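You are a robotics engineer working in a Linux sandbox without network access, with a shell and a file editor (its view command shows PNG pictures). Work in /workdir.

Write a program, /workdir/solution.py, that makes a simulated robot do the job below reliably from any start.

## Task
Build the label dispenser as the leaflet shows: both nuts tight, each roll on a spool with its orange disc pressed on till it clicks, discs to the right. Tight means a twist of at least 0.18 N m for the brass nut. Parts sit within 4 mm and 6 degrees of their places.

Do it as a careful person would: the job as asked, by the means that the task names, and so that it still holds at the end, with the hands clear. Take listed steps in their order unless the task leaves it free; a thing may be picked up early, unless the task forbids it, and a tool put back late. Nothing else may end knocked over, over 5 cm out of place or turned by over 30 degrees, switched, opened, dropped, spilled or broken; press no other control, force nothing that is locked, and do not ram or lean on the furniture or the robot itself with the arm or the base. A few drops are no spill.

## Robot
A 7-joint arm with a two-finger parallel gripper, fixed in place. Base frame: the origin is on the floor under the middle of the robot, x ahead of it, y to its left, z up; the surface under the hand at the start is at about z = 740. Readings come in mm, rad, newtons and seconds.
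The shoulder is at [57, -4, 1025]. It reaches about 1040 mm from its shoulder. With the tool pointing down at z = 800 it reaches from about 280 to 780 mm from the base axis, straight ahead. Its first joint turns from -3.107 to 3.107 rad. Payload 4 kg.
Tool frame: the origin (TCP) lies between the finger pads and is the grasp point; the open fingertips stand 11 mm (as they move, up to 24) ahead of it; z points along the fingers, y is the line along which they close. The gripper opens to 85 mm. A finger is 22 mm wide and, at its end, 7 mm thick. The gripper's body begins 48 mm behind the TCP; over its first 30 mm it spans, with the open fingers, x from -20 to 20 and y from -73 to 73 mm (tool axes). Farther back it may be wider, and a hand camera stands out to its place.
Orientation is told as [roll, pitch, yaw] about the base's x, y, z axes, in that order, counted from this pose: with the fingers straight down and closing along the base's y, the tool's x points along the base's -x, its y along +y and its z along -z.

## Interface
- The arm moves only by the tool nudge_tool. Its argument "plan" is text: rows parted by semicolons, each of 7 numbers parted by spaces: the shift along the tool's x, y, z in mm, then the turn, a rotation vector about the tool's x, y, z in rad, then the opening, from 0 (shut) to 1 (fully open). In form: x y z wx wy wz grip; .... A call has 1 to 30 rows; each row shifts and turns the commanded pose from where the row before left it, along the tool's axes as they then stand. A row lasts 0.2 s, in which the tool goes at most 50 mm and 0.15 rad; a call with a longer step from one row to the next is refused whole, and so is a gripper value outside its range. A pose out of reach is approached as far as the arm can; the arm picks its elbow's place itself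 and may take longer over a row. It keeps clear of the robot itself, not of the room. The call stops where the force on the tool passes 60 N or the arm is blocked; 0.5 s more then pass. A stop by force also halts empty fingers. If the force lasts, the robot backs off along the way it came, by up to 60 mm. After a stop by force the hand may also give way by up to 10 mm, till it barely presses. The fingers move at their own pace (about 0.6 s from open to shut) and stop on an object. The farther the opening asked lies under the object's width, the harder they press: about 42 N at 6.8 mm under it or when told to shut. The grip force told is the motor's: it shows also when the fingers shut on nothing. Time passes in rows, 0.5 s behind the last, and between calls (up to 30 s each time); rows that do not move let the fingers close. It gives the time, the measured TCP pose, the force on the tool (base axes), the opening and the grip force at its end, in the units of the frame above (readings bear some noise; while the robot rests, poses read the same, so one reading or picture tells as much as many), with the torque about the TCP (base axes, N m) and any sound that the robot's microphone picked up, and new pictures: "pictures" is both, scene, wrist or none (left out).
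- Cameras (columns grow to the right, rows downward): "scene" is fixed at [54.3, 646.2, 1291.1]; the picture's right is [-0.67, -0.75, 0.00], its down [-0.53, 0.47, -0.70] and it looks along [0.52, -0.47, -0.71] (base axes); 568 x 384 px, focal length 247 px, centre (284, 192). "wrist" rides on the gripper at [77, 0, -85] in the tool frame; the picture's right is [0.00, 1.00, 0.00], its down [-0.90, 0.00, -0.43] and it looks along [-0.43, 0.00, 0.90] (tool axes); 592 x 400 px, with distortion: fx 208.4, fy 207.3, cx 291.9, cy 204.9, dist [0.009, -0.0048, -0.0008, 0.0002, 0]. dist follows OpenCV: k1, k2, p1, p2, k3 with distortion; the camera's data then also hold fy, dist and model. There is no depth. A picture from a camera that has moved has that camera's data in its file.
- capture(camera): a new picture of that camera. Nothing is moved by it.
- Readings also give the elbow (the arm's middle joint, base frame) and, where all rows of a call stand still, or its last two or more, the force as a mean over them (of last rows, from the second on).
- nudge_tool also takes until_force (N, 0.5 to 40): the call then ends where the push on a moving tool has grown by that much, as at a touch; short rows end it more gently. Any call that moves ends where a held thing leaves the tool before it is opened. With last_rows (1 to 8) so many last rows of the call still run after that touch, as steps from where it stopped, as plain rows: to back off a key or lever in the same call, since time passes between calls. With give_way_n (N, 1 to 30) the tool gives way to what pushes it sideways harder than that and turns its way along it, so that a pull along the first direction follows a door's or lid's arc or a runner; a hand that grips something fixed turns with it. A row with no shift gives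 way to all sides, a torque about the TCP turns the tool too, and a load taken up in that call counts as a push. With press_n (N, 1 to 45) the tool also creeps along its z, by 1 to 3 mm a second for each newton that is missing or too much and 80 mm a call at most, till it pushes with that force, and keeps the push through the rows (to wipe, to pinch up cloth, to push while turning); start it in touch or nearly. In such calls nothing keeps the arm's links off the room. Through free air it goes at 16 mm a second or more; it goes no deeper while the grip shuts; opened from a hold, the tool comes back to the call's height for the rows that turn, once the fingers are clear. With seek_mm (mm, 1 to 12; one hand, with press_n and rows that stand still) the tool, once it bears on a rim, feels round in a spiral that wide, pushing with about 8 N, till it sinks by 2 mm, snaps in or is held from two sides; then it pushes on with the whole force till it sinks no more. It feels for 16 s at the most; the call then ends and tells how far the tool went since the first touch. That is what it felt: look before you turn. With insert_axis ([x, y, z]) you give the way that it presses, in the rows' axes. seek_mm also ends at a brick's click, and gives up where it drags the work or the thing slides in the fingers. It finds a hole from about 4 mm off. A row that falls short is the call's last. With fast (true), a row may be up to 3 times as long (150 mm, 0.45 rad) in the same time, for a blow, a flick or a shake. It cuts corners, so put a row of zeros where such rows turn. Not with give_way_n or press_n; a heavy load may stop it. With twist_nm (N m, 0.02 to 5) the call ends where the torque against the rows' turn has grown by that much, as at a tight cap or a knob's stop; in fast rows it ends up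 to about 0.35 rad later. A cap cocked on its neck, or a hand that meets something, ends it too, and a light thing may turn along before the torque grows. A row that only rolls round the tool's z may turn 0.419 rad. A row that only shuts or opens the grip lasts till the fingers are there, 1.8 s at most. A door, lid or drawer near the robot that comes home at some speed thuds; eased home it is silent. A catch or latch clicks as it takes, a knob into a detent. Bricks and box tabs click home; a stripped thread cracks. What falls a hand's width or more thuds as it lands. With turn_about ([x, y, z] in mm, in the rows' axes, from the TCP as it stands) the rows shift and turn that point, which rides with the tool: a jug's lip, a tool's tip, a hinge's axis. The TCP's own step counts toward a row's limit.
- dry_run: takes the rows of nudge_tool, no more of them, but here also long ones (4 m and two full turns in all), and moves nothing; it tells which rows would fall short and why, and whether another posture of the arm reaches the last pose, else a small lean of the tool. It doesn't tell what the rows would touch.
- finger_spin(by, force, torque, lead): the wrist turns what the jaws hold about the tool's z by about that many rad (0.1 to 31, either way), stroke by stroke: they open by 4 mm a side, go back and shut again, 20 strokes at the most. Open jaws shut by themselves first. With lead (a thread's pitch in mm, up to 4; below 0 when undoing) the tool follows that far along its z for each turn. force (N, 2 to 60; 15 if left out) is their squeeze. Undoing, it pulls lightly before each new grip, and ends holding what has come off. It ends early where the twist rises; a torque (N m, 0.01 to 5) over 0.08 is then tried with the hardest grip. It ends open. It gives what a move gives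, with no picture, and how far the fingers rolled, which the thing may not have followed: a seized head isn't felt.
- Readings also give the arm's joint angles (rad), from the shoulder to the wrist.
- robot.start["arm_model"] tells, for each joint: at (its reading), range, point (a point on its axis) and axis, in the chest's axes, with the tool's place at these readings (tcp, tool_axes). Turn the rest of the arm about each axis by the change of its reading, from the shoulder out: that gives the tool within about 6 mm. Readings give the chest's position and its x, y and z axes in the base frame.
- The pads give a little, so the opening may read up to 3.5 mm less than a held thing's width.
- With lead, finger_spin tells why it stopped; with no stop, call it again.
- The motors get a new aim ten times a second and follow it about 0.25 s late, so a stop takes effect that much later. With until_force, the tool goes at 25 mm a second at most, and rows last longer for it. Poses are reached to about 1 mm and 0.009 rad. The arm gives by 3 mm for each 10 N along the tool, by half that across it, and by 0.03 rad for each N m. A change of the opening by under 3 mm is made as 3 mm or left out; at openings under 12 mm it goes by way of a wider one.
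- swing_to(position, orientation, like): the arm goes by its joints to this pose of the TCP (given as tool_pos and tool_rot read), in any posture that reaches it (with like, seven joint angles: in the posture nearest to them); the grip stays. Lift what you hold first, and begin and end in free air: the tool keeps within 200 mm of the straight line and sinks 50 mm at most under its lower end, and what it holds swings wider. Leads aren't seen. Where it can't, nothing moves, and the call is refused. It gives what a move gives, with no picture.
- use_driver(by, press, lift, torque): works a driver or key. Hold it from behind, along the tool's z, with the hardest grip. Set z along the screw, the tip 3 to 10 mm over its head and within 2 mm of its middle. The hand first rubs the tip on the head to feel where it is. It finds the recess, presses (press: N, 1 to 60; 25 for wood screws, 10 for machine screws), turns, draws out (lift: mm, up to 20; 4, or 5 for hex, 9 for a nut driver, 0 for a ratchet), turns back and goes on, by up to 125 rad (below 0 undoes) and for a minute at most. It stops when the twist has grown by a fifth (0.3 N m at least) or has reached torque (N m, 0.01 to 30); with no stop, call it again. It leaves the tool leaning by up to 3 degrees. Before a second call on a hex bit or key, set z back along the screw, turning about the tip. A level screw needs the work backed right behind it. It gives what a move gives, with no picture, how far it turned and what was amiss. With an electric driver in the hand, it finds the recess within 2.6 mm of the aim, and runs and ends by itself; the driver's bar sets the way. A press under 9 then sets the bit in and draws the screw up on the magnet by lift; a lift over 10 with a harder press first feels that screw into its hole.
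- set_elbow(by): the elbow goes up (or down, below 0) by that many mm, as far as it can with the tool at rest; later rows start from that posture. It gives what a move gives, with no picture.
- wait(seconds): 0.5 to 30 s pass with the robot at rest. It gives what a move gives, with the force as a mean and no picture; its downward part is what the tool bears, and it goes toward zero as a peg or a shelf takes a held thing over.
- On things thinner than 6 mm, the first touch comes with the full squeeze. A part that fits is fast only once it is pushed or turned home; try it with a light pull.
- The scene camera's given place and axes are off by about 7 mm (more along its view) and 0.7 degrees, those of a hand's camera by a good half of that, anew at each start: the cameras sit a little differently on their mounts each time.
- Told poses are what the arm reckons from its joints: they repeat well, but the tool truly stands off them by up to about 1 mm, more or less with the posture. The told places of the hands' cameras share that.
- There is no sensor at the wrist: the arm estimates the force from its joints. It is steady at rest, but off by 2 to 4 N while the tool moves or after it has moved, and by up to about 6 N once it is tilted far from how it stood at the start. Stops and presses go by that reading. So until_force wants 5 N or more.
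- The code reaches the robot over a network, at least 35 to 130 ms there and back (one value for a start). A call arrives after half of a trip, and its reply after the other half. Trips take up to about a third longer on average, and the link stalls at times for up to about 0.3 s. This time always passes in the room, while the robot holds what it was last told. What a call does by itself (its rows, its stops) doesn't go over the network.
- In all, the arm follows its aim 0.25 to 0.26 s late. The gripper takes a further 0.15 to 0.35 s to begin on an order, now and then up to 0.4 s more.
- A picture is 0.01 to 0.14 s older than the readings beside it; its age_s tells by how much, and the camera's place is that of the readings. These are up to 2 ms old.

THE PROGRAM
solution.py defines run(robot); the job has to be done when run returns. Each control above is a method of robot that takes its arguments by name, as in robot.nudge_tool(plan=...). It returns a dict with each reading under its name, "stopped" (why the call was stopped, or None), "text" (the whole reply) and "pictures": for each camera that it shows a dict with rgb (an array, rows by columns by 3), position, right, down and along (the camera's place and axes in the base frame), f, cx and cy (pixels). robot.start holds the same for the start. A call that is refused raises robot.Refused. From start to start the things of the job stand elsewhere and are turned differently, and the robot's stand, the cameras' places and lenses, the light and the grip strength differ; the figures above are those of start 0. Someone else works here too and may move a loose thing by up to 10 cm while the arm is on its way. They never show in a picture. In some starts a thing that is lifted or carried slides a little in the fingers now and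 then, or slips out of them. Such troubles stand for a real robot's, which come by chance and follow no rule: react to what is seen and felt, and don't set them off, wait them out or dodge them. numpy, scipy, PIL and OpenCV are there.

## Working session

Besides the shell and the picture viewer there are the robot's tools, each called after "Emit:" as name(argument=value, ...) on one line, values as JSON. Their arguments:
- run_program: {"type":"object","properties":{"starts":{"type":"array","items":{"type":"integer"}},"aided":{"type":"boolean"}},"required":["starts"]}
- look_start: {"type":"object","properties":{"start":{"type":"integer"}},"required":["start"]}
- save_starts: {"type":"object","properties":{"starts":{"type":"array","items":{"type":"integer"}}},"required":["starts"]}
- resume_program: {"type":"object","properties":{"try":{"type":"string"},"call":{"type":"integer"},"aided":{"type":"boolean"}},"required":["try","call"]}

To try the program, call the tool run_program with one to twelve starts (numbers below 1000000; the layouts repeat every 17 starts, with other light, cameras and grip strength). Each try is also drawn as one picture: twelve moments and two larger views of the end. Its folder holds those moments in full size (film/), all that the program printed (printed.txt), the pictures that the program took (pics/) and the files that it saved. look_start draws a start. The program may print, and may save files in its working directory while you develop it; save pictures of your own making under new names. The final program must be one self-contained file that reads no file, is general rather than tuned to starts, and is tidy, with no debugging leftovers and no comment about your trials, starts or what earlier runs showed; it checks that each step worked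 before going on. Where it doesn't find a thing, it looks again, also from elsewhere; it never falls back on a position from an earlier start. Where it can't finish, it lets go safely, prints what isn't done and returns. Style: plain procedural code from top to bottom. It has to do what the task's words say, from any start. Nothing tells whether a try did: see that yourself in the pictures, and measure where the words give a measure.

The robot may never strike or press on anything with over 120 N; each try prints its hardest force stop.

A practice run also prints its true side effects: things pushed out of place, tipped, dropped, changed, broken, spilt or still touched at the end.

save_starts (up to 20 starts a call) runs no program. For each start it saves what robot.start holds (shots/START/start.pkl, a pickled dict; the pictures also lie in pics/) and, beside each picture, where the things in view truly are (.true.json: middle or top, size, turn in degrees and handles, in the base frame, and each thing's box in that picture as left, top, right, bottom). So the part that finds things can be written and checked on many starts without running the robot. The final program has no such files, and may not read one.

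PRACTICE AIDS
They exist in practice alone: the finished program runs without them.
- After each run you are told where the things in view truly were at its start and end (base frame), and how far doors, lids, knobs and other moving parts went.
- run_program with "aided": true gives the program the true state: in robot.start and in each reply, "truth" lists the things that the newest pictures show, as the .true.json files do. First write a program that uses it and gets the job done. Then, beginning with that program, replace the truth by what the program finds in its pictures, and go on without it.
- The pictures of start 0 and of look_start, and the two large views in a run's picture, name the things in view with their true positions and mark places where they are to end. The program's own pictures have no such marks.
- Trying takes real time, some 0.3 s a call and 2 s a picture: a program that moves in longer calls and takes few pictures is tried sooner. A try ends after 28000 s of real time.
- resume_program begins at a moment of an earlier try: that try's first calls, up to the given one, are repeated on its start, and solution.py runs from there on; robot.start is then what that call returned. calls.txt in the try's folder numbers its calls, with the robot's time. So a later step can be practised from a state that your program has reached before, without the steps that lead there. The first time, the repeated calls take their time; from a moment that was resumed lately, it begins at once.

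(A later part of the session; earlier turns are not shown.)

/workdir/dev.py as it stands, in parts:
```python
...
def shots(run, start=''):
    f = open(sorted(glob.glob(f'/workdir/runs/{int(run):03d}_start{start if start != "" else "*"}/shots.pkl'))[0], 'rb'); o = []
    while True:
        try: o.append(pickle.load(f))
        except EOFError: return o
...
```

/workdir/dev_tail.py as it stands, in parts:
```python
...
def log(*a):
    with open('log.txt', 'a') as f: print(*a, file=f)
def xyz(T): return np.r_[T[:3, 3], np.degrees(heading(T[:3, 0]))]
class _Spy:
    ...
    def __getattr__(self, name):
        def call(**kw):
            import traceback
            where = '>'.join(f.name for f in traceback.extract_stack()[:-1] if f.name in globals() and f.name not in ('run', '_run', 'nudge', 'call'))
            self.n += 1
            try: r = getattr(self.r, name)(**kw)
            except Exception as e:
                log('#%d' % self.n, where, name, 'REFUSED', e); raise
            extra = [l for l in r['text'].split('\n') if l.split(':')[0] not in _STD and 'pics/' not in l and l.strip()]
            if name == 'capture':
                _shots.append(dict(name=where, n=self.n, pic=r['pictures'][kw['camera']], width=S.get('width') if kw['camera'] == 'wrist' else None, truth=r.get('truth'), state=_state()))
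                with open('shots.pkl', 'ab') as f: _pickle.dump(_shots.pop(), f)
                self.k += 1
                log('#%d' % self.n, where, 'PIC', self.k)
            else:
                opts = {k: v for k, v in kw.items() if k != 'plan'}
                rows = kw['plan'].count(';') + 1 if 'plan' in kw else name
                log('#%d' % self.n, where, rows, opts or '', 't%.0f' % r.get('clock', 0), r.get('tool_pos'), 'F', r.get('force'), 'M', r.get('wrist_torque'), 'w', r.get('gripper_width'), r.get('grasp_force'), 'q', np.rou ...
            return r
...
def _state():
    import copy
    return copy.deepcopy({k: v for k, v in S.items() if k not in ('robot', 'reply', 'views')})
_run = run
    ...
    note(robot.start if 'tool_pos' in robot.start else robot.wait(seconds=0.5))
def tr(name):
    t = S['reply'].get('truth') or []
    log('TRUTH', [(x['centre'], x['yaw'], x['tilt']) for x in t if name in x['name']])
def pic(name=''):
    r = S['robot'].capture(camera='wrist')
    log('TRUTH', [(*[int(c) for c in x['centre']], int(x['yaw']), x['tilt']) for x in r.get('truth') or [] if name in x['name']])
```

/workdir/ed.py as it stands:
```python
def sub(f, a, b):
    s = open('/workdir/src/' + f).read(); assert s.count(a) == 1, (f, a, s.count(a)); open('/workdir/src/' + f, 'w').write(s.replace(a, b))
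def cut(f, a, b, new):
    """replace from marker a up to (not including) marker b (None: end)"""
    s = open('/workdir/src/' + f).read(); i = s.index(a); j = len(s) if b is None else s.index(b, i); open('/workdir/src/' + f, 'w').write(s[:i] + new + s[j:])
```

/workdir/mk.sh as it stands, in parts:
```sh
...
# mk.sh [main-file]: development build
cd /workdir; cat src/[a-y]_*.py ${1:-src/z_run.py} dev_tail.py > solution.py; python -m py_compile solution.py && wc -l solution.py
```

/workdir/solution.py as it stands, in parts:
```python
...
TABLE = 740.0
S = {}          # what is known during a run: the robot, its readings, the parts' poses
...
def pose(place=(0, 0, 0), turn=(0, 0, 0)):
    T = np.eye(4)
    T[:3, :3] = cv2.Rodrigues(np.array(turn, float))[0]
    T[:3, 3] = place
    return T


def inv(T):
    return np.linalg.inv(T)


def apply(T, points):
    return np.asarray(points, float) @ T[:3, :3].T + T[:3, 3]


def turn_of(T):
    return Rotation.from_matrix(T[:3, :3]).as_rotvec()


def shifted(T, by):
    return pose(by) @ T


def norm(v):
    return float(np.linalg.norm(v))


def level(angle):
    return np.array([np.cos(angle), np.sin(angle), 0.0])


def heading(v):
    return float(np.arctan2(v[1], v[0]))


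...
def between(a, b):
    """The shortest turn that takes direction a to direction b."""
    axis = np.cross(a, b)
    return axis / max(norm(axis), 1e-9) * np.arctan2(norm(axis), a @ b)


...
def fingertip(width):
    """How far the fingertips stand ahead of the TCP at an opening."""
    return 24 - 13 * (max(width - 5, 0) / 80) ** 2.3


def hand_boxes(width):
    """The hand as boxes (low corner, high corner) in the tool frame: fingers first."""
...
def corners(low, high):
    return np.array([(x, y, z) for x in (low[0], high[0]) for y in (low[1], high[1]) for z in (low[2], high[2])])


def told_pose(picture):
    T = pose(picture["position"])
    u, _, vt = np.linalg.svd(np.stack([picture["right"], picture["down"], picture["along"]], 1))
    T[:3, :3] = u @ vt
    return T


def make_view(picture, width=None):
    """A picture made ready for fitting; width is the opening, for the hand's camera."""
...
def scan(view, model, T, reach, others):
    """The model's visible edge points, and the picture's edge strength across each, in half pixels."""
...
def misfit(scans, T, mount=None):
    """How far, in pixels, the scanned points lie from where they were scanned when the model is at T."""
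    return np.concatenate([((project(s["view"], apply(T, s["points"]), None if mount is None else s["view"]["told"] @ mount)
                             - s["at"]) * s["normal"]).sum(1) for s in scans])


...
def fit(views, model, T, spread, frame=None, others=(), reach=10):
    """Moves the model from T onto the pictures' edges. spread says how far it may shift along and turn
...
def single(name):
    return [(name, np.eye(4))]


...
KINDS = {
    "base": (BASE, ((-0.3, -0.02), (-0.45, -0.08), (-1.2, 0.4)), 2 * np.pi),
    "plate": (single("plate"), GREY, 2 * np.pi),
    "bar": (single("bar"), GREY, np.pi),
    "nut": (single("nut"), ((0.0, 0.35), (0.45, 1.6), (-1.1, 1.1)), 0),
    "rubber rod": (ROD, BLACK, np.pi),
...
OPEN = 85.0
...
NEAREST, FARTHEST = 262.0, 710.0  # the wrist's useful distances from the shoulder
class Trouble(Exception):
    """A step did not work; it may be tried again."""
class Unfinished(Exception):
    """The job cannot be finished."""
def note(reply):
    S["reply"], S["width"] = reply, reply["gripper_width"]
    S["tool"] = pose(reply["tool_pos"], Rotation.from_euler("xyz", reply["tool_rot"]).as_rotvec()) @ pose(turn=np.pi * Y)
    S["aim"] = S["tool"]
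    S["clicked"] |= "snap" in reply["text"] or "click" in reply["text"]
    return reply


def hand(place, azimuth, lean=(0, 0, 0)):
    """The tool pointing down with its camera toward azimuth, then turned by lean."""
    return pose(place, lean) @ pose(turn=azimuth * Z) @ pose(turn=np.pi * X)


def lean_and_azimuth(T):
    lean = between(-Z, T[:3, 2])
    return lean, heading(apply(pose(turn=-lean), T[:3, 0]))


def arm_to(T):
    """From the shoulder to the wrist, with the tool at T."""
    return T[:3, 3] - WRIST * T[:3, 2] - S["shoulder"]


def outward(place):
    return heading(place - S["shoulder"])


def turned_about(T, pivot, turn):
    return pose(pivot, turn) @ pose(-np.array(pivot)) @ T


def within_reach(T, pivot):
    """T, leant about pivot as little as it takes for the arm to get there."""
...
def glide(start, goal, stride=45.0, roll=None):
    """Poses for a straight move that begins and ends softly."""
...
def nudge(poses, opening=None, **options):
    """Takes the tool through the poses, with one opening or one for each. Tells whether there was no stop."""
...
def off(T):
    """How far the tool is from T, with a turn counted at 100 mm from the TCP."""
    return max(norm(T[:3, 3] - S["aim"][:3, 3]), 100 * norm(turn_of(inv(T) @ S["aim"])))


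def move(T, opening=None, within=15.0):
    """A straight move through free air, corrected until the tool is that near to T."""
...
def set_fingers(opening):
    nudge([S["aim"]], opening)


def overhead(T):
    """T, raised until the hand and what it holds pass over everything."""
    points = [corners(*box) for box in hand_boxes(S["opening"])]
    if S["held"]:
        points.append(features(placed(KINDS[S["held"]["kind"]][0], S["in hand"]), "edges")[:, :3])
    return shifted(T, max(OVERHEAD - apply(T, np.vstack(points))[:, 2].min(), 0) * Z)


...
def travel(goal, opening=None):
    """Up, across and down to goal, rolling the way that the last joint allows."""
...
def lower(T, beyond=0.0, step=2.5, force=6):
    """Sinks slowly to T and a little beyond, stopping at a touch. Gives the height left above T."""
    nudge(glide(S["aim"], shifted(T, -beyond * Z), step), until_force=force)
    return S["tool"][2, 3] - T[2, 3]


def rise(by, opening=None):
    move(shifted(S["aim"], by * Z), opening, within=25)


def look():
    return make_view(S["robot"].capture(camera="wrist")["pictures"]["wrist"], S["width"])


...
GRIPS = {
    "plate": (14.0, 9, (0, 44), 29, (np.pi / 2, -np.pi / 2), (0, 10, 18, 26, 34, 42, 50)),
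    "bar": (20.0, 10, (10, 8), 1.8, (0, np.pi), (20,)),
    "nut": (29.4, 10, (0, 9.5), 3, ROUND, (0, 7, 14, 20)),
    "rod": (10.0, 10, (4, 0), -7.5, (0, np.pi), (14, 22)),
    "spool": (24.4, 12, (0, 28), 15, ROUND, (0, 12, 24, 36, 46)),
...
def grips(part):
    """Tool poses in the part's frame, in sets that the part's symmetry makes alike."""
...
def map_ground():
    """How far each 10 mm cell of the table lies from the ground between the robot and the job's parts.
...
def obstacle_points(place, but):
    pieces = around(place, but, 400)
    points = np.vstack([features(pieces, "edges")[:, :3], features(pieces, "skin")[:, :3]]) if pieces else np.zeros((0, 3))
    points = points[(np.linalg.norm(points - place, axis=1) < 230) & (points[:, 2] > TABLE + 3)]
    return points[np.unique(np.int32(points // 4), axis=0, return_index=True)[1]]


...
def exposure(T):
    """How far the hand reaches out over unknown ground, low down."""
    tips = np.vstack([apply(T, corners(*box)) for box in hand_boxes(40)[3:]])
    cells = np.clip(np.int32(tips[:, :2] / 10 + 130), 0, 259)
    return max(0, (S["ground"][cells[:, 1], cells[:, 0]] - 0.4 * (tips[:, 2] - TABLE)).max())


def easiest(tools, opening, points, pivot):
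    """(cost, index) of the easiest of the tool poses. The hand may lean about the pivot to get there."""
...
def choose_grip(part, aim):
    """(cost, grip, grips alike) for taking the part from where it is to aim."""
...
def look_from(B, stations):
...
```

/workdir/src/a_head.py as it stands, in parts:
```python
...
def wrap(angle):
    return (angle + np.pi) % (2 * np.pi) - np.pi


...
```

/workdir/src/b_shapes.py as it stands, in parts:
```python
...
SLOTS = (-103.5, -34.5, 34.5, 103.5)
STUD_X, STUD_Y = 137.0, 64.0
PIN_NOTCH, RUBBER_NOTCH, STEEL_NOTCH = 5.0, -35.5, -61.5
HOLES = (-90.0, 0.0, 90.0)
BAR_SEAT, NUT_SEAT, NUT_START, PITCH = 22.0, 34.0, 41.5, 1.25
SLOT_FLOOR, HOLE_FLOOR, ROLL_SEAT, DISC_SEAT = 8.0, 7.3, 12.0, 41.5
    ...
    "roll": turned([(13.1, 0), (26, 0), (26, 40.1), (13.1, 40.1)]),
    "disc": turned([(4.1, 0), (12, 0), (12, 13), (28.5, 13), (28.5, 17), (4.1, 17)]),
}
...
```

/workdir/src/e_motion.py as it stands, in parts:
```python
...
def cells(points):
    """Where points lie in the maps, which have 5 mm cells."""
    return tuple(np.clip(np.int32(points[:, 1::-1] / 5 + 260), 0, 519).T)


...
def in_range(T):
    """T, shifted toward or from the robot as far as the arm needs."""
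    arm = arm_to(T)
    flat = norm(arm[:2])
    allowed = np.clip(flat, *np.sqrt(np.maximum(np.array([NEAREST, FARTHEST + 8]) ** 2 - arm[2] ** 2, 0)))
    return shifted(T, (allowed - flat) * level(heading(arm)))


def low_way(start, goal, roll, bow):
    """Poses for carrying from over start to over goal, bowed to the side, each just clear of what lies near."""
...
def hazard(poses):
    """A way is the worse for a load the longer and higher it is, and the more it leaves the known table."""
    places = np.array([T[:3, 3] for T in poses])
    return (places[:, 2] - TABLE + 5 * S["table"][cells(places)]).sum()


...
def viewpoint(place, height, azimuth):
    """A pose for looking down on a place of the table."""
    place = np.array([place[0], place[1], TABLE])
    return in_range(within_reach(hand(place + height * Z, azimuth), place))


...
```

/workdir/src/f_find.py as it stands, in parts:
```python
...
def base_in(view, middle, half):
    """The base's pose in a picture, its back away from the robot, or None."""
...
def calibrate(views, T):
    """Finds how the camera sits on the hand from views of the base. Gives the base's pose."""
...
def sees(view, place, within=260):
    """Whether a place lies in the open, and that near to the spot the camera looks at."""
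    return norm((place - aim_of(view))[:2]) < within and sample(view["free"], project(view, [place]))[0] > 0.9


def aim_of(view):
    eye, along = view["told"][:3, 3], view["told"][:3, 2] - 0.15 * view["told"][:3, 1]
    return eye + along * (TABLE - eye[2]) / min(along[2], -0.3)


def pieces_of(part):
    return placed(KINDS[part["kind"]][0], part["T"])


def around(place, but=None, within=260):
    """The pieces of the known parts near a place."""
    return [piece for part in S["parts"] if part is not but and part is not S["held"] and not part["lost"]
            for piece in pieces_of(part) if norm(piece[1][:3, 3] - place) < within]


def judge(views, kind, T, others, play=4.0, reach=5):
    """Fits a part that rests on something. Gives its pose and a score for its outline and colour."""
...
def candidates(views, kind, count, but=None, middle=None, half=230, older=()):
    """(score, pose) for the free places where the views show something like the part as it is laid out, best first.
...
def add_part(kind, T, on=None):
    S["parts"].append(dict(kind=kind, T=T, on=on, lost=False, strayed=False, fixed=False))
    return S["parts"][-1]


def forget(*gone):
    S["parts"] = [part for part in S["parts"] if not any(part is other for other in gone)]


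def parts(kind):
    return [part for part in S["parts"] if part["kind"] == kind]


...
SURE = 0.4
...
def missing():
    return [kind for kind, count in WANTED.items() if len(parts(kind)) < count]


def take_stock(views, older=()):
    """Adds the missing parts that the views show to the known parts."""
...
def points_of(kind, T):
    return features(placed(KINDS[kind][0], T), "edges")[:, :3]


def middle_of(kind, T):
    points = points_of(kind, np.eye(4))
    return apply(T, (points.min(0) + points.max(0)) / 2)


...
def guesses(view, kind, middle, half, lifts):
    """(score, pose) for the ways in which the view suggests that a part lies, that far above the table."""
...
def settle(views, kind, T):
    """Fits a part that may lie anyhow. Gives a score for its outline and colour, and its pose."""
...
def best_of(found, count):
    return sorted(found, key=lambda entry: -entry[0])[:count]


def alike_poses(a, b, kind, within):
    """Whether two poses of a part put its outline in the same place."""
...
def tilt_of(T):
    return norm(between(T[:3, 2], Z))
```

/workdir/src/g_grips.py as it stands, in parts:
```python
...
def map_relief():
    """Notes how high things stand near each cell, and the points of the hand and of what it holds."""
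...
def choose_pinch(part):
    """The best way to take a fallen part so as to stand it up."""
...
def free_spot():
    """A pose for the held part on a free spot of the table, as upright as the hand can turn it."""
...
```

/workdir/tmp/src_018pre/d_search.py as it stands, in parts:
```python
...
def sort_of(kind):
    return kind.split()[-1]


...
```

```bash
cd /workdir && python - <<'EOF'
from ed import *
sub('b_shapes.py', '(12, 13), (28.5, 13), (28.5, 17), (4.1, 17)]', '(12, 14), (28.4, 14), (28.4, 16.8), (4.1, 16.8)]')
EOF
cat > src/h_skills.py <<'EOF'
# ---------------------------------------------------------------- keeping track

# Places to look from, in the base's frame: x, y, height, and the camera's turn from the back.
STATIONS = ((0, -20, 220, 0), (-270, 20, 200, 0), (-240, -200, 170, 0), (0, -180, 170, 0),
            (-40, 0, 140, 1.5), (40, 0, 140, -1.5), (290, 50, 220, 0), (290, -130, 220, 0))
MORE_STATIONS = ((-300, 100, 230, 0), (-370, -90, 200, 0.8), (-120, -280, 170, 0), (150, -260, 170, 0),
                 (380, -200, 240, -0.8), (380, 40, 260, -0.5), (-150, -90, 150, 0.6), (170, -70, 160, -0.6))


def look_over(B, stations):
    """Pictures of the table round the base, which stands at B."""
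    return [look_from(viewpoint(apply(B, (x, y, 0)), height, heading(B[:3, 1]) + turn)) for x, y, height, turn in stations]


def look_round(place):
    """Pictures of a place from three sides, from as low as is safe."""
    B, views = S["base"]["T"], []
    for turn in (1.3, 0, -1.3):
        for more in range(0, 170, 10):
            T = viewpoint(place + more / 400 * (B[:3, 3] - place), 130 + more, heading(B[:3, 1]) + turn)
            if not exposure(T):
                break
        views.append(look_from(T))
    return views


def load_of(anchor):
    return [part for part in S["parts"] if part["on"] is anchor]


def move_anchor(anchor, T):
    """Notes a new pose for the base or the holder, and so for all that stands on it."""
    change = T @ inv(anchor["T"])
    for part in [anchor, *load_of(anchor)]:
        part["T"] = change @ part["T"]


def follow(view, anchor, play):
    """Fits the base or the holder anew, up to play from where it was."""
    old = anchor["T"]
    model = [(name, inv(old) @ T) for part in [anchor, *load_of(anchor)] for name, T in pieces_of(part)]
    others = pieces_of(S["held"]) if S["held"] else []
    new, quality = fit([view], model, old, (play, play, 0, 0, 0, 0.003 * play), others=others, reach=int(3 + 2 * play))
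    log('follow', anchor['kind'], xyz(new) - xyz(old), round(quality, 2))
    if quality < 0.3:
        raise Trouble(f"the {anchor['kind']} is not where it was")
    move_anchor(anchor, new)


def least_score(kind):
    return 0.2 if kind == "steel rod" else 0.33


def best_match(views, part):
    """(score, pose) of a part that rests as it did: in its old place, unless one close by is clearly better."""
    kind, old = part["kind"], part["T"]
    T, score = judge(views, kind, old, around(old[:3, 3], part))
    log('again', kind, xyz(T) - xyz(old), round(score, 2))
    for other_score, other in candidates(views[:1], kind, 1, part, old[:3, 3], 130, views[1:]):
        if other_score > max(score + 0.08, SURE):
            score, T = other_score, other
            log('better', round(score, 2), xyz(T))
    if KINDS[kind][2] == np.pi and T[:3, 0] @ old[:3, 0] < 0:
        T = T @ pose(turn=np.pi * Z)
    return score, T


def seek(views, kind, half, lifts, best):
    """Searches the views for a part that lies anyhow, and looks closer at what they suggest.
    Gives the (score, pose) of a find that clearly beats best, or else best."""
    tries = best_of([guess for view in views for guess in guesses(view, kind, aim_of(view), half, lifts)], 16)
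    for hint, T in best_of([settle([view for view in views if sees(view, middle_of(kind, T))], kind, T) for _, T in tries], 3):
        log('   hint', round(hint, 2), middle_of(kind, T), round(np.degrees(tilt_of(T))))
        if hint > max(best[0] + 0.05, 0.2):
            found = settle(look_round(middle_of(kind, T)), kind, T)
            if found[0] > max(best[0] + 0.1, least_score(kind)):
                best = found
    return best


def locate(part):
    """Finds a part that may have fallen or been moved: where it was, else close by, else anywhere on the table."""
    kind, was = part["kind"], part["T"]
    part["lost"] = True
    views = look_round(middle_of(kind, was))
    score, T = settle(views, kind, was)
    log('locate', kind, round(score, 2), (inv(was) @ T)[:3, 3], round(np.degrees(tilt_of(inv(was) @ T))))
    if score < 0.5:
        score, T = seek(views, kind, 170, (0, 14, 28, 42, 56), (score, T))
    if score < least_score(kind):
        score, T = seek(look_over(S["base"]["T"], STATIONS), kind, 230, (0, 18), (score, T))
    if score < 0.6 * least_score(kind):
        raise Unfinished(f"the {kind} is nowhere to be seen")
    part["lost"] = False
    if not alike_poses(T, was, kind, 4.5):
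        part.update(on=None, strayed=True)
    if part["on"] is None:
        flat = turned_about(T, middle_of(kind, T), between(T[:3, 2], Z))
        flat = shifted(flat, (TABLE - points_of(kind, flat)[:, 2].min()) * Z)
        part["T"] = flat if alike_poses(T, flat, kind, 3.5) else T
    log('located', kind, round(score, 2), middle_of(kind, T), round(xyz(T)[3]), round(np.degrees(tilt_of(T))), 'on' if part['on'] else 'loose'); tr(kind)


def inspect():
    """Checks all parts against new pictures, and finds those that are no longer in their places."""
    views = look_over(S["base"]["T"], STATIONS)
    for part in [S["base"], S["holder"], *(part for part in S["parts"] if not part["fixed"])]:
        kind, place = part["kind"], part["T"][:3, 3]
        near = sorted((view for view in views if sees(view, place)), key=lambda view: norm(aim_of(view) - place))
        if part["fixed"]:
            score, T = best_match(near, part)
            if score < 0.6 * least_score(kind):
                raise Unfinished(f"the {kind} is nowhere to be seen")
            move_anchor(part, T)
        else:
            T, score = judge(near, kind, part["T"], around(place, part))
            part["lost"] |= part is S["busy"] or score < least_score(kind) or not alike_poses(T, part["T"], kind, 4.5)
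            if part['lost'] or score < 0.4: log('  check', kind, round(score, 2), xyz(T) - xyz(part['T']), part['lost'])
    for part in sorted(S["parts"], key=lambda part: part is S["busy"]):
        if part["lost"]:
            locate(part)
    S["busy"] = None


# ---------------------------------------------------------------- taking and placing

def vantage(part, grip):
    """A pose for looking at a part, turned as the grip is."""
    length = np.ptp(points_of(part["kind"], np.eye(4)), axis=0).max()
    T = part["T"] @ grip["pose"] @ pose((-20, 0, -45 - 0.3 * length))
    return in_range(within_reach(overhead(T), part["T"][:3, 3]))


def approach(part, grip):
    """Brings the open fingers to just above the part, making sure on the way that it is still there."""
    kind, before = part["kind"], part["T"]
    score, T = best_match([look_from(vantage(part, grip))], part)
    if score > SURE:
        part["T"] = T
    if score <= SURE or not alike_poses(T, before, kind, 6):
        locate(part)
        if not alike_poses(part["T"], before, kind, 6):
            raise Trouble(f"the {kind} is not where it was")
    T = within_reach(part["T"] @ grip["pose"], part["T"][:3, 3])
    top = obstacle_points(T[:3, 3], None)
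    top = top[np.linalg.norm(top[:, :2] - T[:2, 3], axis=1) < 70, 2].max()
    travel(overhead(T), grip["opening"])
    tips = np.vstack([corners(*box) for box in hand_boxes(grip["width"])[:8:4]])
    move(shifted(T, (top + 6 - apply(T, tips)[:, 2].min()) * Z), within=1.5)
    close, score = judge([look()], kind, part["T"], around(T[:3, 3], part), 2.0)
    log('close', xyz(close) - xyz(part['T']), round(score, 2))
    if score > 0.6 * least_score(kind) and alike_poses(close, part["T"], kind, 4):
        part["T"] = close


def take(part, grip):
    """Grips the part and notes how it lies between the fingers."""
    log('take', part['kind'], xyz(part['T']), 'cost', round(grip['cost'], 1), 'w', grip.get('width'), 'tilt', round(np.degrees(norm(lean_and_azimuth(part['T'] @ grip['pose'])[0]))))
    if grip["cost"] == np.inf:
        raise Unfinished(f"the {part['kind']} is out of reach")
    S.update(busy=part, clicked=False)
    approach(part, grip)
    S["failed"].append(within_reach(part["T"] @ grip["pose"], part["T"][:3, 3]))
    left = lower(S["failed"][-1], step=5)
    log('left', round(left, 1), 'off', round(off(S["failed"][-1]), 1))
    if left > 3:
        raise Trouble(f"the fingers met something at the {part['kind']}")
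    set_fingers(0)
    log('width', S['width'])
    if not -4 < S["width"] - grip["width"] < 2.5:
        raise Trouble(f"the {part['kind']} is not between the fingers")
    S["failed"].pop()
    miss = inv(S["tool"]) @ part["T"] @ grip["pose"]
    S.update({"held": part, "grip": grip, "gripped width": S["width"],
              "in hand": pose(miss[:3, 3] * (1, 0, 1), turn_of(miss) * Y) @ inv(grip["pose"])})
    part.update(on=None, home=part["T"])
    map_relief()


def check_hold(view):
    """Finds out whether the held part has slid in the fingers, and where to."""
    part, tool = S["held"], view["tool"]
    model, spot = KINDS[part["kind"]][0], tool @ pose((fingertip(S["width"]) - 10) * Z)
    T, quality = fit([view], model, tool @ S["in hand"], (2, 0.4, 0, 0, 0, 0.003), spot, reach=6)
    slid, slid_quality = fit([view], model, tool @ S["in hand"], (7, 0.6, 7, 0, 0.12, 0.005), spot, reach=18)
    seen = scan(view, model, T, 2, ())
    ch = [inv(spot) @ A @ inv(tool @ S["in hand"]) @ spot for A in (T, slid)]
    log('   in hand', part['kind'], ch[0][:2, 3], round(quality, 2), '|', ch[1][:3, 3], round(np.degrees(turn_of(ch[1]))[1], 1), round(slid_quality, 2), 'px', seen and round(np.percentile(abs(misfit([seen], slid)), 80), 1))
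    if seen and slid_quality > quality + 0.15 and np.percentile(abs(misfit([seen], slid)), 80) > 1.8:
        log('SLID')
        T = slid
    part["T"], S["in hand"] = T, inv(tool) @ T


def bring(anchor, place, gap):
    """Carries the held part to gap above its place on the anchor, checks both by picture, and lines them up.
    Gives the tool's pose with the part in its place."""
    aim, alike = anchor["T"] @ place, S["grip"]["alike"]
    index = easiest([aim @ G for G in alike], S["width"] + 6, obstacle_points(aim[:3, 3], None), aim[:3, 3])[1]
    twin = alike[index] @ inv(S["grip"]["pose"])
    over = shifted(within_reach(aim @ twin @ inv(S["in hand"]), aim[:3, 3]), (gap + 12) * Z)
    if off(over) < 15:
        move(over)
    else:
        travel(over)
    view = look()
    check_hold(view)
    follow(view, anchor, 2.0)
    aim = anchor["T"] @ place
    seat = within_reach(aim @ twin @ inv(S["in hand"]), aim[:3, 3])
    move(shifted(seat, gap * Z), within=0.6)
    return seat


def insert(anchor, place, depth, caught):
    """Sets the held part into its place, depth below the opening's rim. Where it stops higher than caught above
    that place, it feels for the opening, then lifts, looks and tries again."""
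    for _ in range(3):
        seat = bring(anchor, place, depth + 5)
        left = lower(seat, 4.0)
        log('seated', round(left, 2))
        if left > 2.5:
            left = lower(seat, 4.0, force=10)
            log('pushed', round(left, 2))
        if left > caught:
            nudge([S["aim"]], press_n=9, seek_mm=4, insert_axis=(-S["aim"][2, :3]).tolist())
            left = S["tool"][2, 3] - seat[2, 3]
            log('sought', round(left, 2), S['tool'][:2, 3] - seat[:2, 3])
        if left <= caught:
            return
        move(shifted(seat, (depth + 17) * Z))
    raise Trouble(f"the {S['held']['kind']} does not go in")


def let_go(spare=6):
    """Opens the fingers a little and draws them up and clear."""
    S["held"]["T"] = S["tool"] @ S["in hand"]
    S["held"] = None
    set_fingers(S["gripped width"] + spare)
    rise(35)


def put_down(home):
    """Sets the held part down in a pose."""
    T = within_reach(home @ inv(S["in hand"]), home[:3, 3])
    travel(shifted(T, 20 * Z))
    lower(T, 8.0)
    let_go(9)


def confirm(part, anchor, place):
    """Checks by picture that the part lies in its place, and notes it there."""
    kind, near = part["kind"], (anchor["T"] @ place)[:3, 3]
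    view = look_from(within_reach(overhead(S["tool"] @ pose((-20, 0, -25))), near))
    follow(view, anchor, 6.0)
    aim, model, others = anchor["T"] @ place, KINDS[kind][0], around(near, part)
    part.update(T=aim, on=anchor)
    snug, quality = fit([view], model, aim, (1.5, 1.5, 1.5, 0, 0, 0.01), others=others, reach=4)
    loose, loose_quality = fit([view], model, aim, (6, 6, 6, 0.07, 0.07, 0.05), others=others, reach=12)
    log('confirm', kind, (inv(aim) @ snug)[:3, 3], round(quality, 2), '|', (inv(aim) @ loose)[:3, 3], np.degrees(turn_of(inv(aim) @ loose)), round(loose_quality, 2))
    if quality < 0.35 or not alike_poses(snug, aim, kind, 4.5) or loose_quality > quality + 0.12 and not alike_poses(loose, aim, kind, 4):
        locate(part)
    if part["on"] is None:
        raise Trouble(f"the {kind} is not in its place")
    S["busy"] = None


def set_right(part):
    """Pinches a fallen part, turns it as upright as the hand can, and sets it down on a free spot."""
    take(part, choose_pinch(part))
    part["home"] = free_spot()
    put_down(part["home"])
    locate(part)
    part["strayed"] = False


def fit_part(kind, anchor, place, depth, caught):
    """Sees to it that a part of a kind sits in its place on the anchor. Gives that part."""
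    for _ in range(6):
        aim = anchor["T"] @ place
        for part in parts(kind):
            if part["on"] is not anchor and alike_poses(part["T"], aim, kind, 3):
                part.update(T=aim, on=anchor)
            if part["on"] is anchor and alike_poses(part["T"], aim, kind, 9):
                return part
        choices = [(part, choose_grip(part, aim)) for part in parts(kind) if part["on"] is not anchor]
        part, grip = min(choices, key=lambda c: (not c[0]["strayed"], c[1]["cost"] + 0.02 * norm((c[0]["T"] - aim)[:3, 3])))
        fallen = tilt_of(part["T"]) > (0.5 if kind == "spool" else 0.15) or part["strayed"] and grip["cost"] > CRAMPED
        if fallen and sort_of(kind) in PINCHES:
            set_right(part)
        else:
            take(part, grip)
            insert(anchor, place, depth, caught)
            let_go()
            confirm(part, anchor, place)
    raise Trouble(f"the {kind} does not stand up")


def free_hand():
    """Puts back whatever is in the fingers and lifts them clear."""
    if S["held"]:
        try:
            put_down(S["held"]["home"])
        except Trouble as trouble:
            print(f"While putting a part back, {trouble}.")
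    S["held"] = None
    set_fingers(S["width"] + 8)
    nudge(glide(S["aim"], overhead(S["aim"]), 25.0))


# ---------------------------------------------------------------- the nuts

NUT_CLEAR = 39.0        # the opening that lets the fingers swing round a nut
TIGHT = 0.18            # N m; the pads slip over the nut's flutes before they can do the thread harm


def stroke_poses(nut, count):
    """The tool's poses along one clockwise stroke on a nut, and the stroke's angle. Upright, the camera keeps to the
    side, away from the leaflet; where the arm is too short for that, the hand leans back and swings round the nut."""
    centre = nut["T"][:3, 3]
    for tilt in np.radians((0, 10, 13, 16, 19, 22)):
        azimuth, sweep = (outward(centre), 1.5) if tilt else (heading(S["base"]["T"][:3, 1]) - 1.65, 1.9)
        depth = (5.5 - 11 * np.sin(tilt)) / np.cos(tilt) - fingertip(GRIPS["nut"][0])
        T = hand(centre + 9.5 * Z, azimuth) @ pose(turn=tilt * Y) @ pose(depth * Z)
        poses = [turned_about(T, centre, angle * Z) for angle in np.linspace(sweep / 2, -sweep / 2, count)]
        if max(norm(arm_to(T)) for T in poses) < FARTHEST + 4:
            break
    return poses, sweep


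def straddle(nut):
    """Sets the open fingers down round a nut on its stud."""
    T = stroke_poses(nut, 2)[0][-1]
    follow(look_from(within_reach(overhead(T @ pose((-20, 0, -40))), nut["T"][:3, 3])), S["base"], 8.0)
    T = stroke_poses(nut, 2)[0][-1]
    move(shifted(T, 30 * Z), NUT_CLEAR)
    move(shifted(T, 15 * Z), within=1.0)
    if lower(T) > 2.5:
        raise Trouble("the fingers met something at the nut")


def turns_left(nut):
    return (nut["T"][2, 3] - TABLE - NUT_SEAT) / PITCH


def screw(nut, turns):
    """Turns the nut between the fingers down, stroke by stroke."""
    for _ in range(round(turns * 2 * np.pi / stroke_poses(nut, 2)[1])):
        poses, sweep = stroke_poses(nut, 15)
        unhindered = nudge([S["aim"]] + poses[-2::-1] + poses, [NUT_CLEAR] * 15 + [0] * 15)
        log('stroke', S["reply"]["wrist_torque"][2], S["reply"]["force"], S["width"])
        if not unhindered or abs(S["width"] - GRIPS["nut"][0]) > 3:
            raise Trouble("the nut is not between the fingers")
        nut["T"] = shifted(nut["T"], -PITCH * min(sweep / (2 * np.pi), turns_left(nut)) * Z)
        nut["fixed"] = turns_left(nut) < 4.5
    set_fingers(NUT_CLEAR)


def holding_twist(nut):
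    """The twist with which the nut resists the fingers. Single readings are rough, so the highest of several short
    turns are set against those of the same turns with open fingers."""
    poses = stroke_poses(nut, 21)[0]
    highest = []
    for opening in (NUT_CLEAR, 0):
        nudge(poses[19:11:-1] + [poses[12]], [NUT_CLEAR] * 8 + [opening])
        twists = []
        for T in poses[13:]:
            nudge([T])
            twists.append(S["reply"]["wrist_torque"][2])
        log('twists', opening, np.array(twists))
        highest.append(np.mean(sorted(twists)[-3:]))
    set_fingers(NUT_CLEAR)
    return highest[1] - highest[0]


def run_down(nut):
    """Turns a nut down to half a turn short of the bar."""
    if turns_left(nut) > 1:
        straddle(nut)
        screw(nut, turns_left(nut) - 0.5)
        rise(35)


def tighten(nut):
    """Turns a nut until it resists as a tight one does."""
    straddle(nut)
    screw(nut, turns_left(nut) + 0.4)
    for turns in (0.3, 0.3, 0.6, 1, 2, 3):
        twist = holding_twist(nut)
        log('holding', round(twist, 2))
        if twist >= TIGHT:
            return rise(35)
        screw(nut, turns)
    raise Trouble("the nut does not get tight")


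def check_down(nut):
    """Checks by picture that a nut has gone down to the bar."""
    place = nut["T"][:3, 3]
    T, quality = fit(look_round(place), single("nut"), nut["T"], (2, 2, 6, 0, 0, 0), others=around(place, nut))
    log('down', T[:3, 3] - place, round(quality, 2)); tr('nut')
    if T[2, 3] - place[2] > 3.5:
        nut["T"] = shifted(nut["T"], (T[2, 3] - place[2]) * Z)
        raise Trouble("the nut is not down on the bar")


# ---------------------------------------------------------------- the spools

def seat_spools():
    """Stands each loose spool in a free hole of the holder."""
    holder = S["holder"]
    for spool in parts("spool"):
        flange = apply(inv(holder["T"]) @ spool["T"], 10 * Z)
        if tilt_of(spool["T"]) < 0.1 and min(norm(flange - (x, 0, HOLE_FLOOR + 10)) for x in HOLES) < 3.5:
            spool.update(T=holder["T"] @ pose((*flange[:2], HOLE_FLOOR)), on=holder)
    while any(spool["on"] is None for spool in parts("spool")):
        taken = [(inv(holder["T"]) @ part["T"])[0, 3] for part in load_of(holder)]
        free = [x for x in HOLES if all(abs(x - other) > 20 for other in taken)]
        loose = [spool["T"][:3, 3] for spool in parts("spool") if spool["on"] is None]
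        x = max(free, key=lambda x: min(norm(apply(holder["T"], x * X) - place) for place in loose))
        fit_part("spool", holder, pose((x, 0, HOLE_FLOOR)), 8, 3)


def press_disc(disc, home):
    """Pushes the disc down to home with a fingertip on either side of the spool's pin, till it clicks."""
    opening, place = GRIPS["press"][0], home[:3, 3]
    tools = [home @ G for alike in grips("press") for G in alike]
    T = within_reach(tools[easiest(tools, opening, obstacle_points(place, disc), place)[1]], place)
    travel(shifted(T, 25 * Z), opening)
    move(shifted(T, 18 * Z), within=1.0)
    log('touch', lower(T))
    for force in (30, 40):
        if not S["clicked"]:
            lower(T, 16.0, 2.0, force)
            log('press', force, S['tool'][2, 3] - T[2, 3], S['clicked'])
    if not S["clicked"]:
        raise Trouble("the disc does not click")


def load_spool(colour):
    """Puts a roll and a disc on the foremost spool, which makes a unit of the three."""
    seat_spools()
    holder, roll = S["holder"], parts(colour + " roll")[0]
    spool = min(parts("spool"), key=lambda spool: (norm((spool["T"] - roll["T"])[:2, 3]) > 6,
                                                   (inv(S["base"]["T"]) @ spool["T"])[1, 3]))
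    place = inv(holder["T"]) @ spool["T"]
    fit_part(colour + " roll", holder, place @ pose(ROLL_SEAT * Z), 54, 20)
    spool["fixed"] = True
    disc = fit_part("disc", holder, place @ pose((DISC_SEAT + 1.5) * Z), 23, 12)
    press_disc(disc, holder["T"] @ place @ pose(DISC_SEAT * Z))
    forget(spool, roll, disc)
    add_part(colour + " unit", holder["T"] @ place, holder)
    rise(35)


EOF
cat > src/y_start.py <<'EOF'
# ---------------------------------------------------------------- the job

def begin(robot):
    S.update(robot=robot, mount=np.eye(4), opening=OPEN, held=None, busy=None, clicked=False, tight=False, failed=[])
    note(robot.start)
    joints = robot.start["arm_model"]["point"]
    S["shoulder"] = np.array(robot.start["chest position"]) + (*joints[0][:2], joints[1][2])
    S["eye"] = inv(S["tool"]) @ told_pose(robot.start["pictures"]["wrist"])


def find_base():
    """The base's rough pose, from the fixed camera or else from the hand's."""
    B = base_in(make_view(S["robot"].start["pictures"]["scene"]), (400, 100), 800)
    for azimuth in (0, 0.6, 1.2, -0.6, -1.2):
        if B is None:
            view = look_from(viewpoint(S["shoulder"] + 400 * level(azimuth), 280, azimuth))
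            B = base_in(view, aim_of(view), 320)
    if B is None:
        raise Unfinished("the base is nowhere to be seen")
    return B


def survey():
    """Finds the base, sets up the hand's camera on it, and takes stock of the parts around it."""
    S["parts"] = []
    B = find_base()
    views = look_over(B, STATIONS)
    B = base_in(views[0], B[:3, 3], 120)
    if B is None:
        raise Trouble("the base is not where it seemed to be")
    S["base"] = add_part("base", calibrate(views, pose((*B[:2, 3], TABLE), heading(B[:3, 0]) * Z)))
    log('mount', S['mount'][:3, 3], np.degrees(turn_of(S['mount'])), 'base', xyz(S['base']['T']))
    take_stock(views)
    for station in MORE_STATIONS:
        if missing():
            log('missing', missing())
            views += look_over(S["base"]["T"], [station])
            take_stock(views[-1:], views[:-1])
    if missing():
        raise Trouble("not in sight: " + ", ".join(missing()))
    S["holder"] = parts("holder")[0]
    map_ground()


def fit_plates():
    for x in SLOTS[::-1]:
        fit_part("plate", S["base"], pose((x, 0, SLOT_FLOOR)), 10, 2.5)


def fit_bar():
    fit_part("bar", S["base"], pose((0, STUD_Y, BAR_SEAT)), 23, 7)
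    for plate in parts("plate"):
        plate["fixed"] = True


def fit_nuts():
    """The first nut stops short of the bar, which would tip up at its other end; then both are tightened in turn."""
    first = fit_part("nut", S["base"], pose((-STUD_X, STUD_Y, NUT_START)), 4, 2.2)
    run_down(first)
    parts("bar")[0]["fixed"] = True
    second = fit_part("nut", S["base"], pose((STUD_X, STUD_Y, NUT_START)), 4, 2.2)
    if not S["tight"]:
        for nut in (second, first, second):
            tighten(nut)
        for nut in (second, first):
            check_down(nut)
        S["tight"] = True


def fit_rods():
    for kind, y in (("rubber rod", RUBBER_NOTCH), ("steel rod", STEEL_NOTCH)):
        fit_part(kind, S["base"], pose((0, y, 34.7)), 14, 7)


def fit_roll(colour, x):
    if not parts(colour + " unit"):
        load_spool(colour)
    fit_part(colour + " unit", S["base"], pose((x - 32.5, PIN_NOTCH, 54), np.pi / 2 * Y), 16, 8)


def check_all():
    inspect()
    for part in S["parts"]:
        if part["on"] is None and not part["fixed"]:
            raise Trouble(f"the {part['kind']} has left its place")


EOF
cat > src/z_run.py <<'EOF'
# A step that is done already does nothing, so after a mishap they are all gone through again.
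STEPS = [("the side plates", fit_plates), ("the locking bar", fit_bar), ("the nuts", fit_nuts), ("the rods", fit_rods),
         ("the red roll", fit_roll, "red", -69), ("the yellow roll", fit_roll, "yellow", 0),
         ("the blue roll", fit_roll, "blue", 69), ("the last check", check_all)]
MISHAPS = 14            # so many are borne before the job is given up


def run(robot):
    begin(robot)
    done = 0
    for _ in range(MISHAPS):
        try:
            if "ground" in S:
                inspect()
            else:
                survey()
            for done, (name, step, *details) in enumerate(STEPS):
                step(*details)
                log('DONE', name)
            print("The dispenser is built.")
            return
        except Trouble as trouble:
            print(f"Trying again: {trouble}.")
            log('TROUBLE', trouble)
        except (Unfinished, robot.Refused) as reason:
            print(f"Giving up: {reason}.")
            log('STOPPED', reason)
            break
        finally:
            free_hand()
    print("Not done: " + ", ".join(step[0] for step in STEPS[done:]) + ".")
EOF
python - <<'EOF'
from ed import *
sub('f_find.py', 'strayed=False, fixed=False)', 'strayed=False, fixed=kind in ("base", "holder", "rack"))')
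s = open('dev_tail.py').read()
s = s[:s.index('def tr(')] + '''def tr(name):
    name = {'unit': 'roll'}.get(sort_of(name), sort_of(name))
    t = S.get('truth') or []
    if t: log('TRUTH', [(*[int(c) for c in x['centre']], int(x['yaw']), x['tilt']) for x in t if name in x['name']])
'''
s = s.replace("                self.k += 1\n", "                self.k += 1; S['truth'] = r.get('truth')\n").replace("('robot', 'reply', 'views')", "('robot', 'reply', 'views', 'truth', 'relief', 'table', 'ground', 'load')")
open('dev_tail.py', 'w').write(s)
EOF
./mk.sh && python -m pyflakes solution.py 2>/dev/null | head
```

```text
1750 solution.py
```

```bash
cd /workdir && python - <<'EOF'
from ed import *
sub('e_motion.py', '''    return (places[:, 2] - TABLE + 5 * S["table"][cells(places)]).sum()''',
'''    lengths = np.linalg.norm(np.gradient(places[:, :2], axis=0), axis=1)
    return (places[:, 2] - TABLE + 5 * S["table"][cells(places)]) @ lengths''')
s = open('src/h_skills.py').read()
a = s.index("    log('take', part"); b = s.index('\n', a) + 1; l = s[a:b]
s = s[:a] + s[b:]; s = s.replace('    S.update(busy=part, clicked=False)\n', l + '    S.update(busy=part, clicked=False)\n')
open('src/h_skills.py', 'w').write(s)
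EOF
cat > t25.py <<'EOF'
from dev import *
sh = shots(17, 24)
st = [s for s in sh if s['state'].get('ground') is not None][0]['state']; S.update(st); S['failed'] = []
for p in S['parts']: p.update(lost=False, strayed=False, fixed=False)
map_ground(); B = S['base']['T']
def rest(kind, turn, yaw, xy, lift=0):
    T = pose(turn=yaw*Z) @ pose(turn=turn)
    T[:3, 3] = *(np.array(xy) - middle_of(kind, T)[:2]), TABLE + lift - points_of(kind, T)[:, 2].min(); return T
for kind, turn, yaw, xy, lift in (('plate', 1.571*Y, 0.3, (549, 0), 18), ('plate', -1.571*Y, 1.3, (549, 0), 18), ('plate', 1.571*Y, 0.1, (680, 230), 0), ('plate', 1.1*Y, -1.57, (549, 30), 18), ('nut', 3.14*Y, 0, (330, 120), 0), ('nut', 1.571*Y, 1, (330, 120), 0),
     ('disc', 3.14*Y, 0, (450, -100), 0), ('red roll', 1.571*Y, 2, (480, 0), 18), ('spool', 1.9*Y, 2, (549, 0), 18), ('bar', 1.571*X, 1.4, (549, 0), 18)):
    S['held'] = None; part = parts(kind)[0]; old = part['T']; part['T'] = rest(kind, turn, yaw, xy, lift)
    t = time.time(); g = choose_pinch(part); t1 = time.time() - t
    if g['cost'] == np.inf: print(kind, 'none'); continue
    T = part['T'] @ g['pose']
    print(kind, turn, 'cost', round(g['cost'], 1), g['width'], g['opening'], 'tilt', round(np.degrees(np.arcsin(T[2, 0]))), 'tip-centre', (inv(T) @ np.r_[middle_of(kind, part['T']), 1])[:3], 'sec', round(t1, 1), end=' ')
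    S.update({'held': part, 'tool': T, 'in hand': inv(g['pose']), 'width': g['width']}); map_relief(); t = time.time()
    H = free_spot(); E = H @ g['pose']; print('      end tilt', round(np.degrees(np.arcsin(E[2, 0]))), 'finger z', round(min(apply(E, corners(*b))[:, 2].min() for b in hand_boxes(g['width'])) - TABLE, 1), 'sec', round(time.time() - t, 1))
    part['T'] = old
S['held'] = None
for kind, aim in (('plate', B @ pose((103.5, 0, 8))), ('bar', B @ pose((0, 64, 22))), ('disc', parts('spool')[0]['T'] @ pose(43*Z))):
  for part in parts(kind)[:2]:
    g = choose_grip(part, aim); T = part['T'] @ g['pose']
    S.update({'held': part, 'tool': T, 'in hand': inv(g['pose']), 'width': g['width']}); map_relief()
    goal = shifted(aim @ g['pose'], 30*Z); t = time.time()
    ways = [low_way(T, goal, wrap(lean_and_azimuth(goal)[1] - lean_and_azimuth(T)[1]), b) for b in (0, -50, 50, -100, 100, -150, 150, -200, 200)]
    h = [int(hazard(w)/100) for w in ways]; w = ways[np.argmin(h)]
    print(kind, round(g['cost'], 1), h, [int(points_of(kind, W @ S['in hand'])[:, 2].min() - TABLE) for W in w], round(time.time() - t, 2)); S['held'] = None
EOF
python t25.py
```

```text
plate [0.   1.57 0.  ] cost 7.9 64.5 78.5 tilt -36 tip-centre [-5.74  7.39 22.94] sec 0.5 free spot 12.0 [690.   -60.   740.    22.59] tilt 0
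      end tilt 53 finger z 19.8 sec 0.5
plate [-0.   -1.57 -0.  ] cost 7.9 64.5 78.5 tilt -36 tip-centre [-5.74 -7.39 22.94] sec 0.7 free spot 9.6 [ 690.    -60.    740.   -157.59] tilt 0
      end tilt 53 finger z 19.8 sec 0.5
plate [0.   1.57 0.  ] cost 18.5 64.5 78.5 tilt 0 tip-centre [-14.51   7.39   6.42] sec 0.4 free spot 13.2 [672.93 -61.61 754.27  22.5 ] tilt 36
      end tilt 55 finger z 34.2 sec 0.4
plate [0.  1.1 0. ] cost 3.7 64.5 78.5 tilt 60 tip-centre [ 0.86 -7.39 20.9 ] sec 0.4 free spot 8.7 [ 330.  -270.   740.    44.7] tilt 0
      end tilt -3 finger z 23.6 sec 0.2
nut [0.   3.14 0.  ] cost 51.8 29.4 37.4 tilt -12 tip-centre [-6.46 -0.04 18.1 ] sec 15.5 free spot 7.8 [ 329.96 -263.19  758.3    12.69] tilt 113
      end tilt 55 finger z 8.8 sec 0.8
nut [0.   1.57 0.  ] cost 31.1 29.4 37.4 tilt -36 tip-centre [-7.67 -0.   21.42] sec 7.4 free spot 7.9 [ 330.   -269.95  740.    -90.  ] tilt 0
      end tilt 54 finger z 3.7 sec 1.0
disc [0.   3.14 0.  ] cost 23.3 57.0 71.0 tilt -12 tip-centre [4.62 0.   9.72] sec 17.0 free spot 4.4 [ 330.   -232.26  772.7    90.  ] tilt 113
      end tilt 55 finger z 11.2 sec 0.6
red roll [0.   1.57 0.  ] cost 2.4 51.6 65.6 tilt -24 tip-centre [0.05 0.   9.23] sec 2.0 free spot 11.8 [ 480.  -330.   740.   -22.5] tilt 0
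      end tilt 66 finger z 5.1 sec 1.4
spool [0.  1.9 0. ] cost 7.5 24.4 38.4 tilt 60 tip-centre [ 3.36  0.   18.2 ] sec 1.6 free spot 6.7 [690.  -90.  740.   67.5] tilt 0
      end tilt -49 finger z 23.3 sec 0.4
bar [1.57 0.   0.  ] cost 18.2 11.7 25.7 tilt 0 tip-centre [-0.   -0.15 20.96] sec 1.4 free spot 4.2 [384.15   0.   749.85  90.  ] tilt 90
      end tilt 0 finger z 6.9 sec 0.4
plate 2.3 [452, 454, 472, 506, 533, 572, 818, 644, 1445] [76, 76, 76, 76, 76, 76, 76, 62, 37, 36, 36, 36, 36, 37, 62, 62] 0.02
plate 1.7 [331, 335, 347, 369, 415, 447, 635, 523, 1127] [38, 62, 62, 62, 62, 62, 37, 36, 36, 36, 36, 61, 62] 0.02
bar 3.7 [218, 252, 258, 326, 349, 407, 442, 499, 546] [20, 40, 41, 41, 41, 41, 40, 40, 39, 39, 38, 37, 36, 36, 36, 37, 38, 39, 39, 39, 54, 59, 65, 66, 67, 67, 64] 0.02
disc 0.2 [220, 249, 207, 265, 233, 327, 294, 464, 344] [24, 29, 29, 33, 51, 76, 76, 76, 90, 90, 90, 90] 0.01
disc 0.1 [330, 351, 344, 395, 385, 464, 465, 509, 560] [24, 29, 29, 29, 30, 30, 36, 36, 36, 36, 36, 36, 36, 60, 85, 90, 90, 90] 0.02
```

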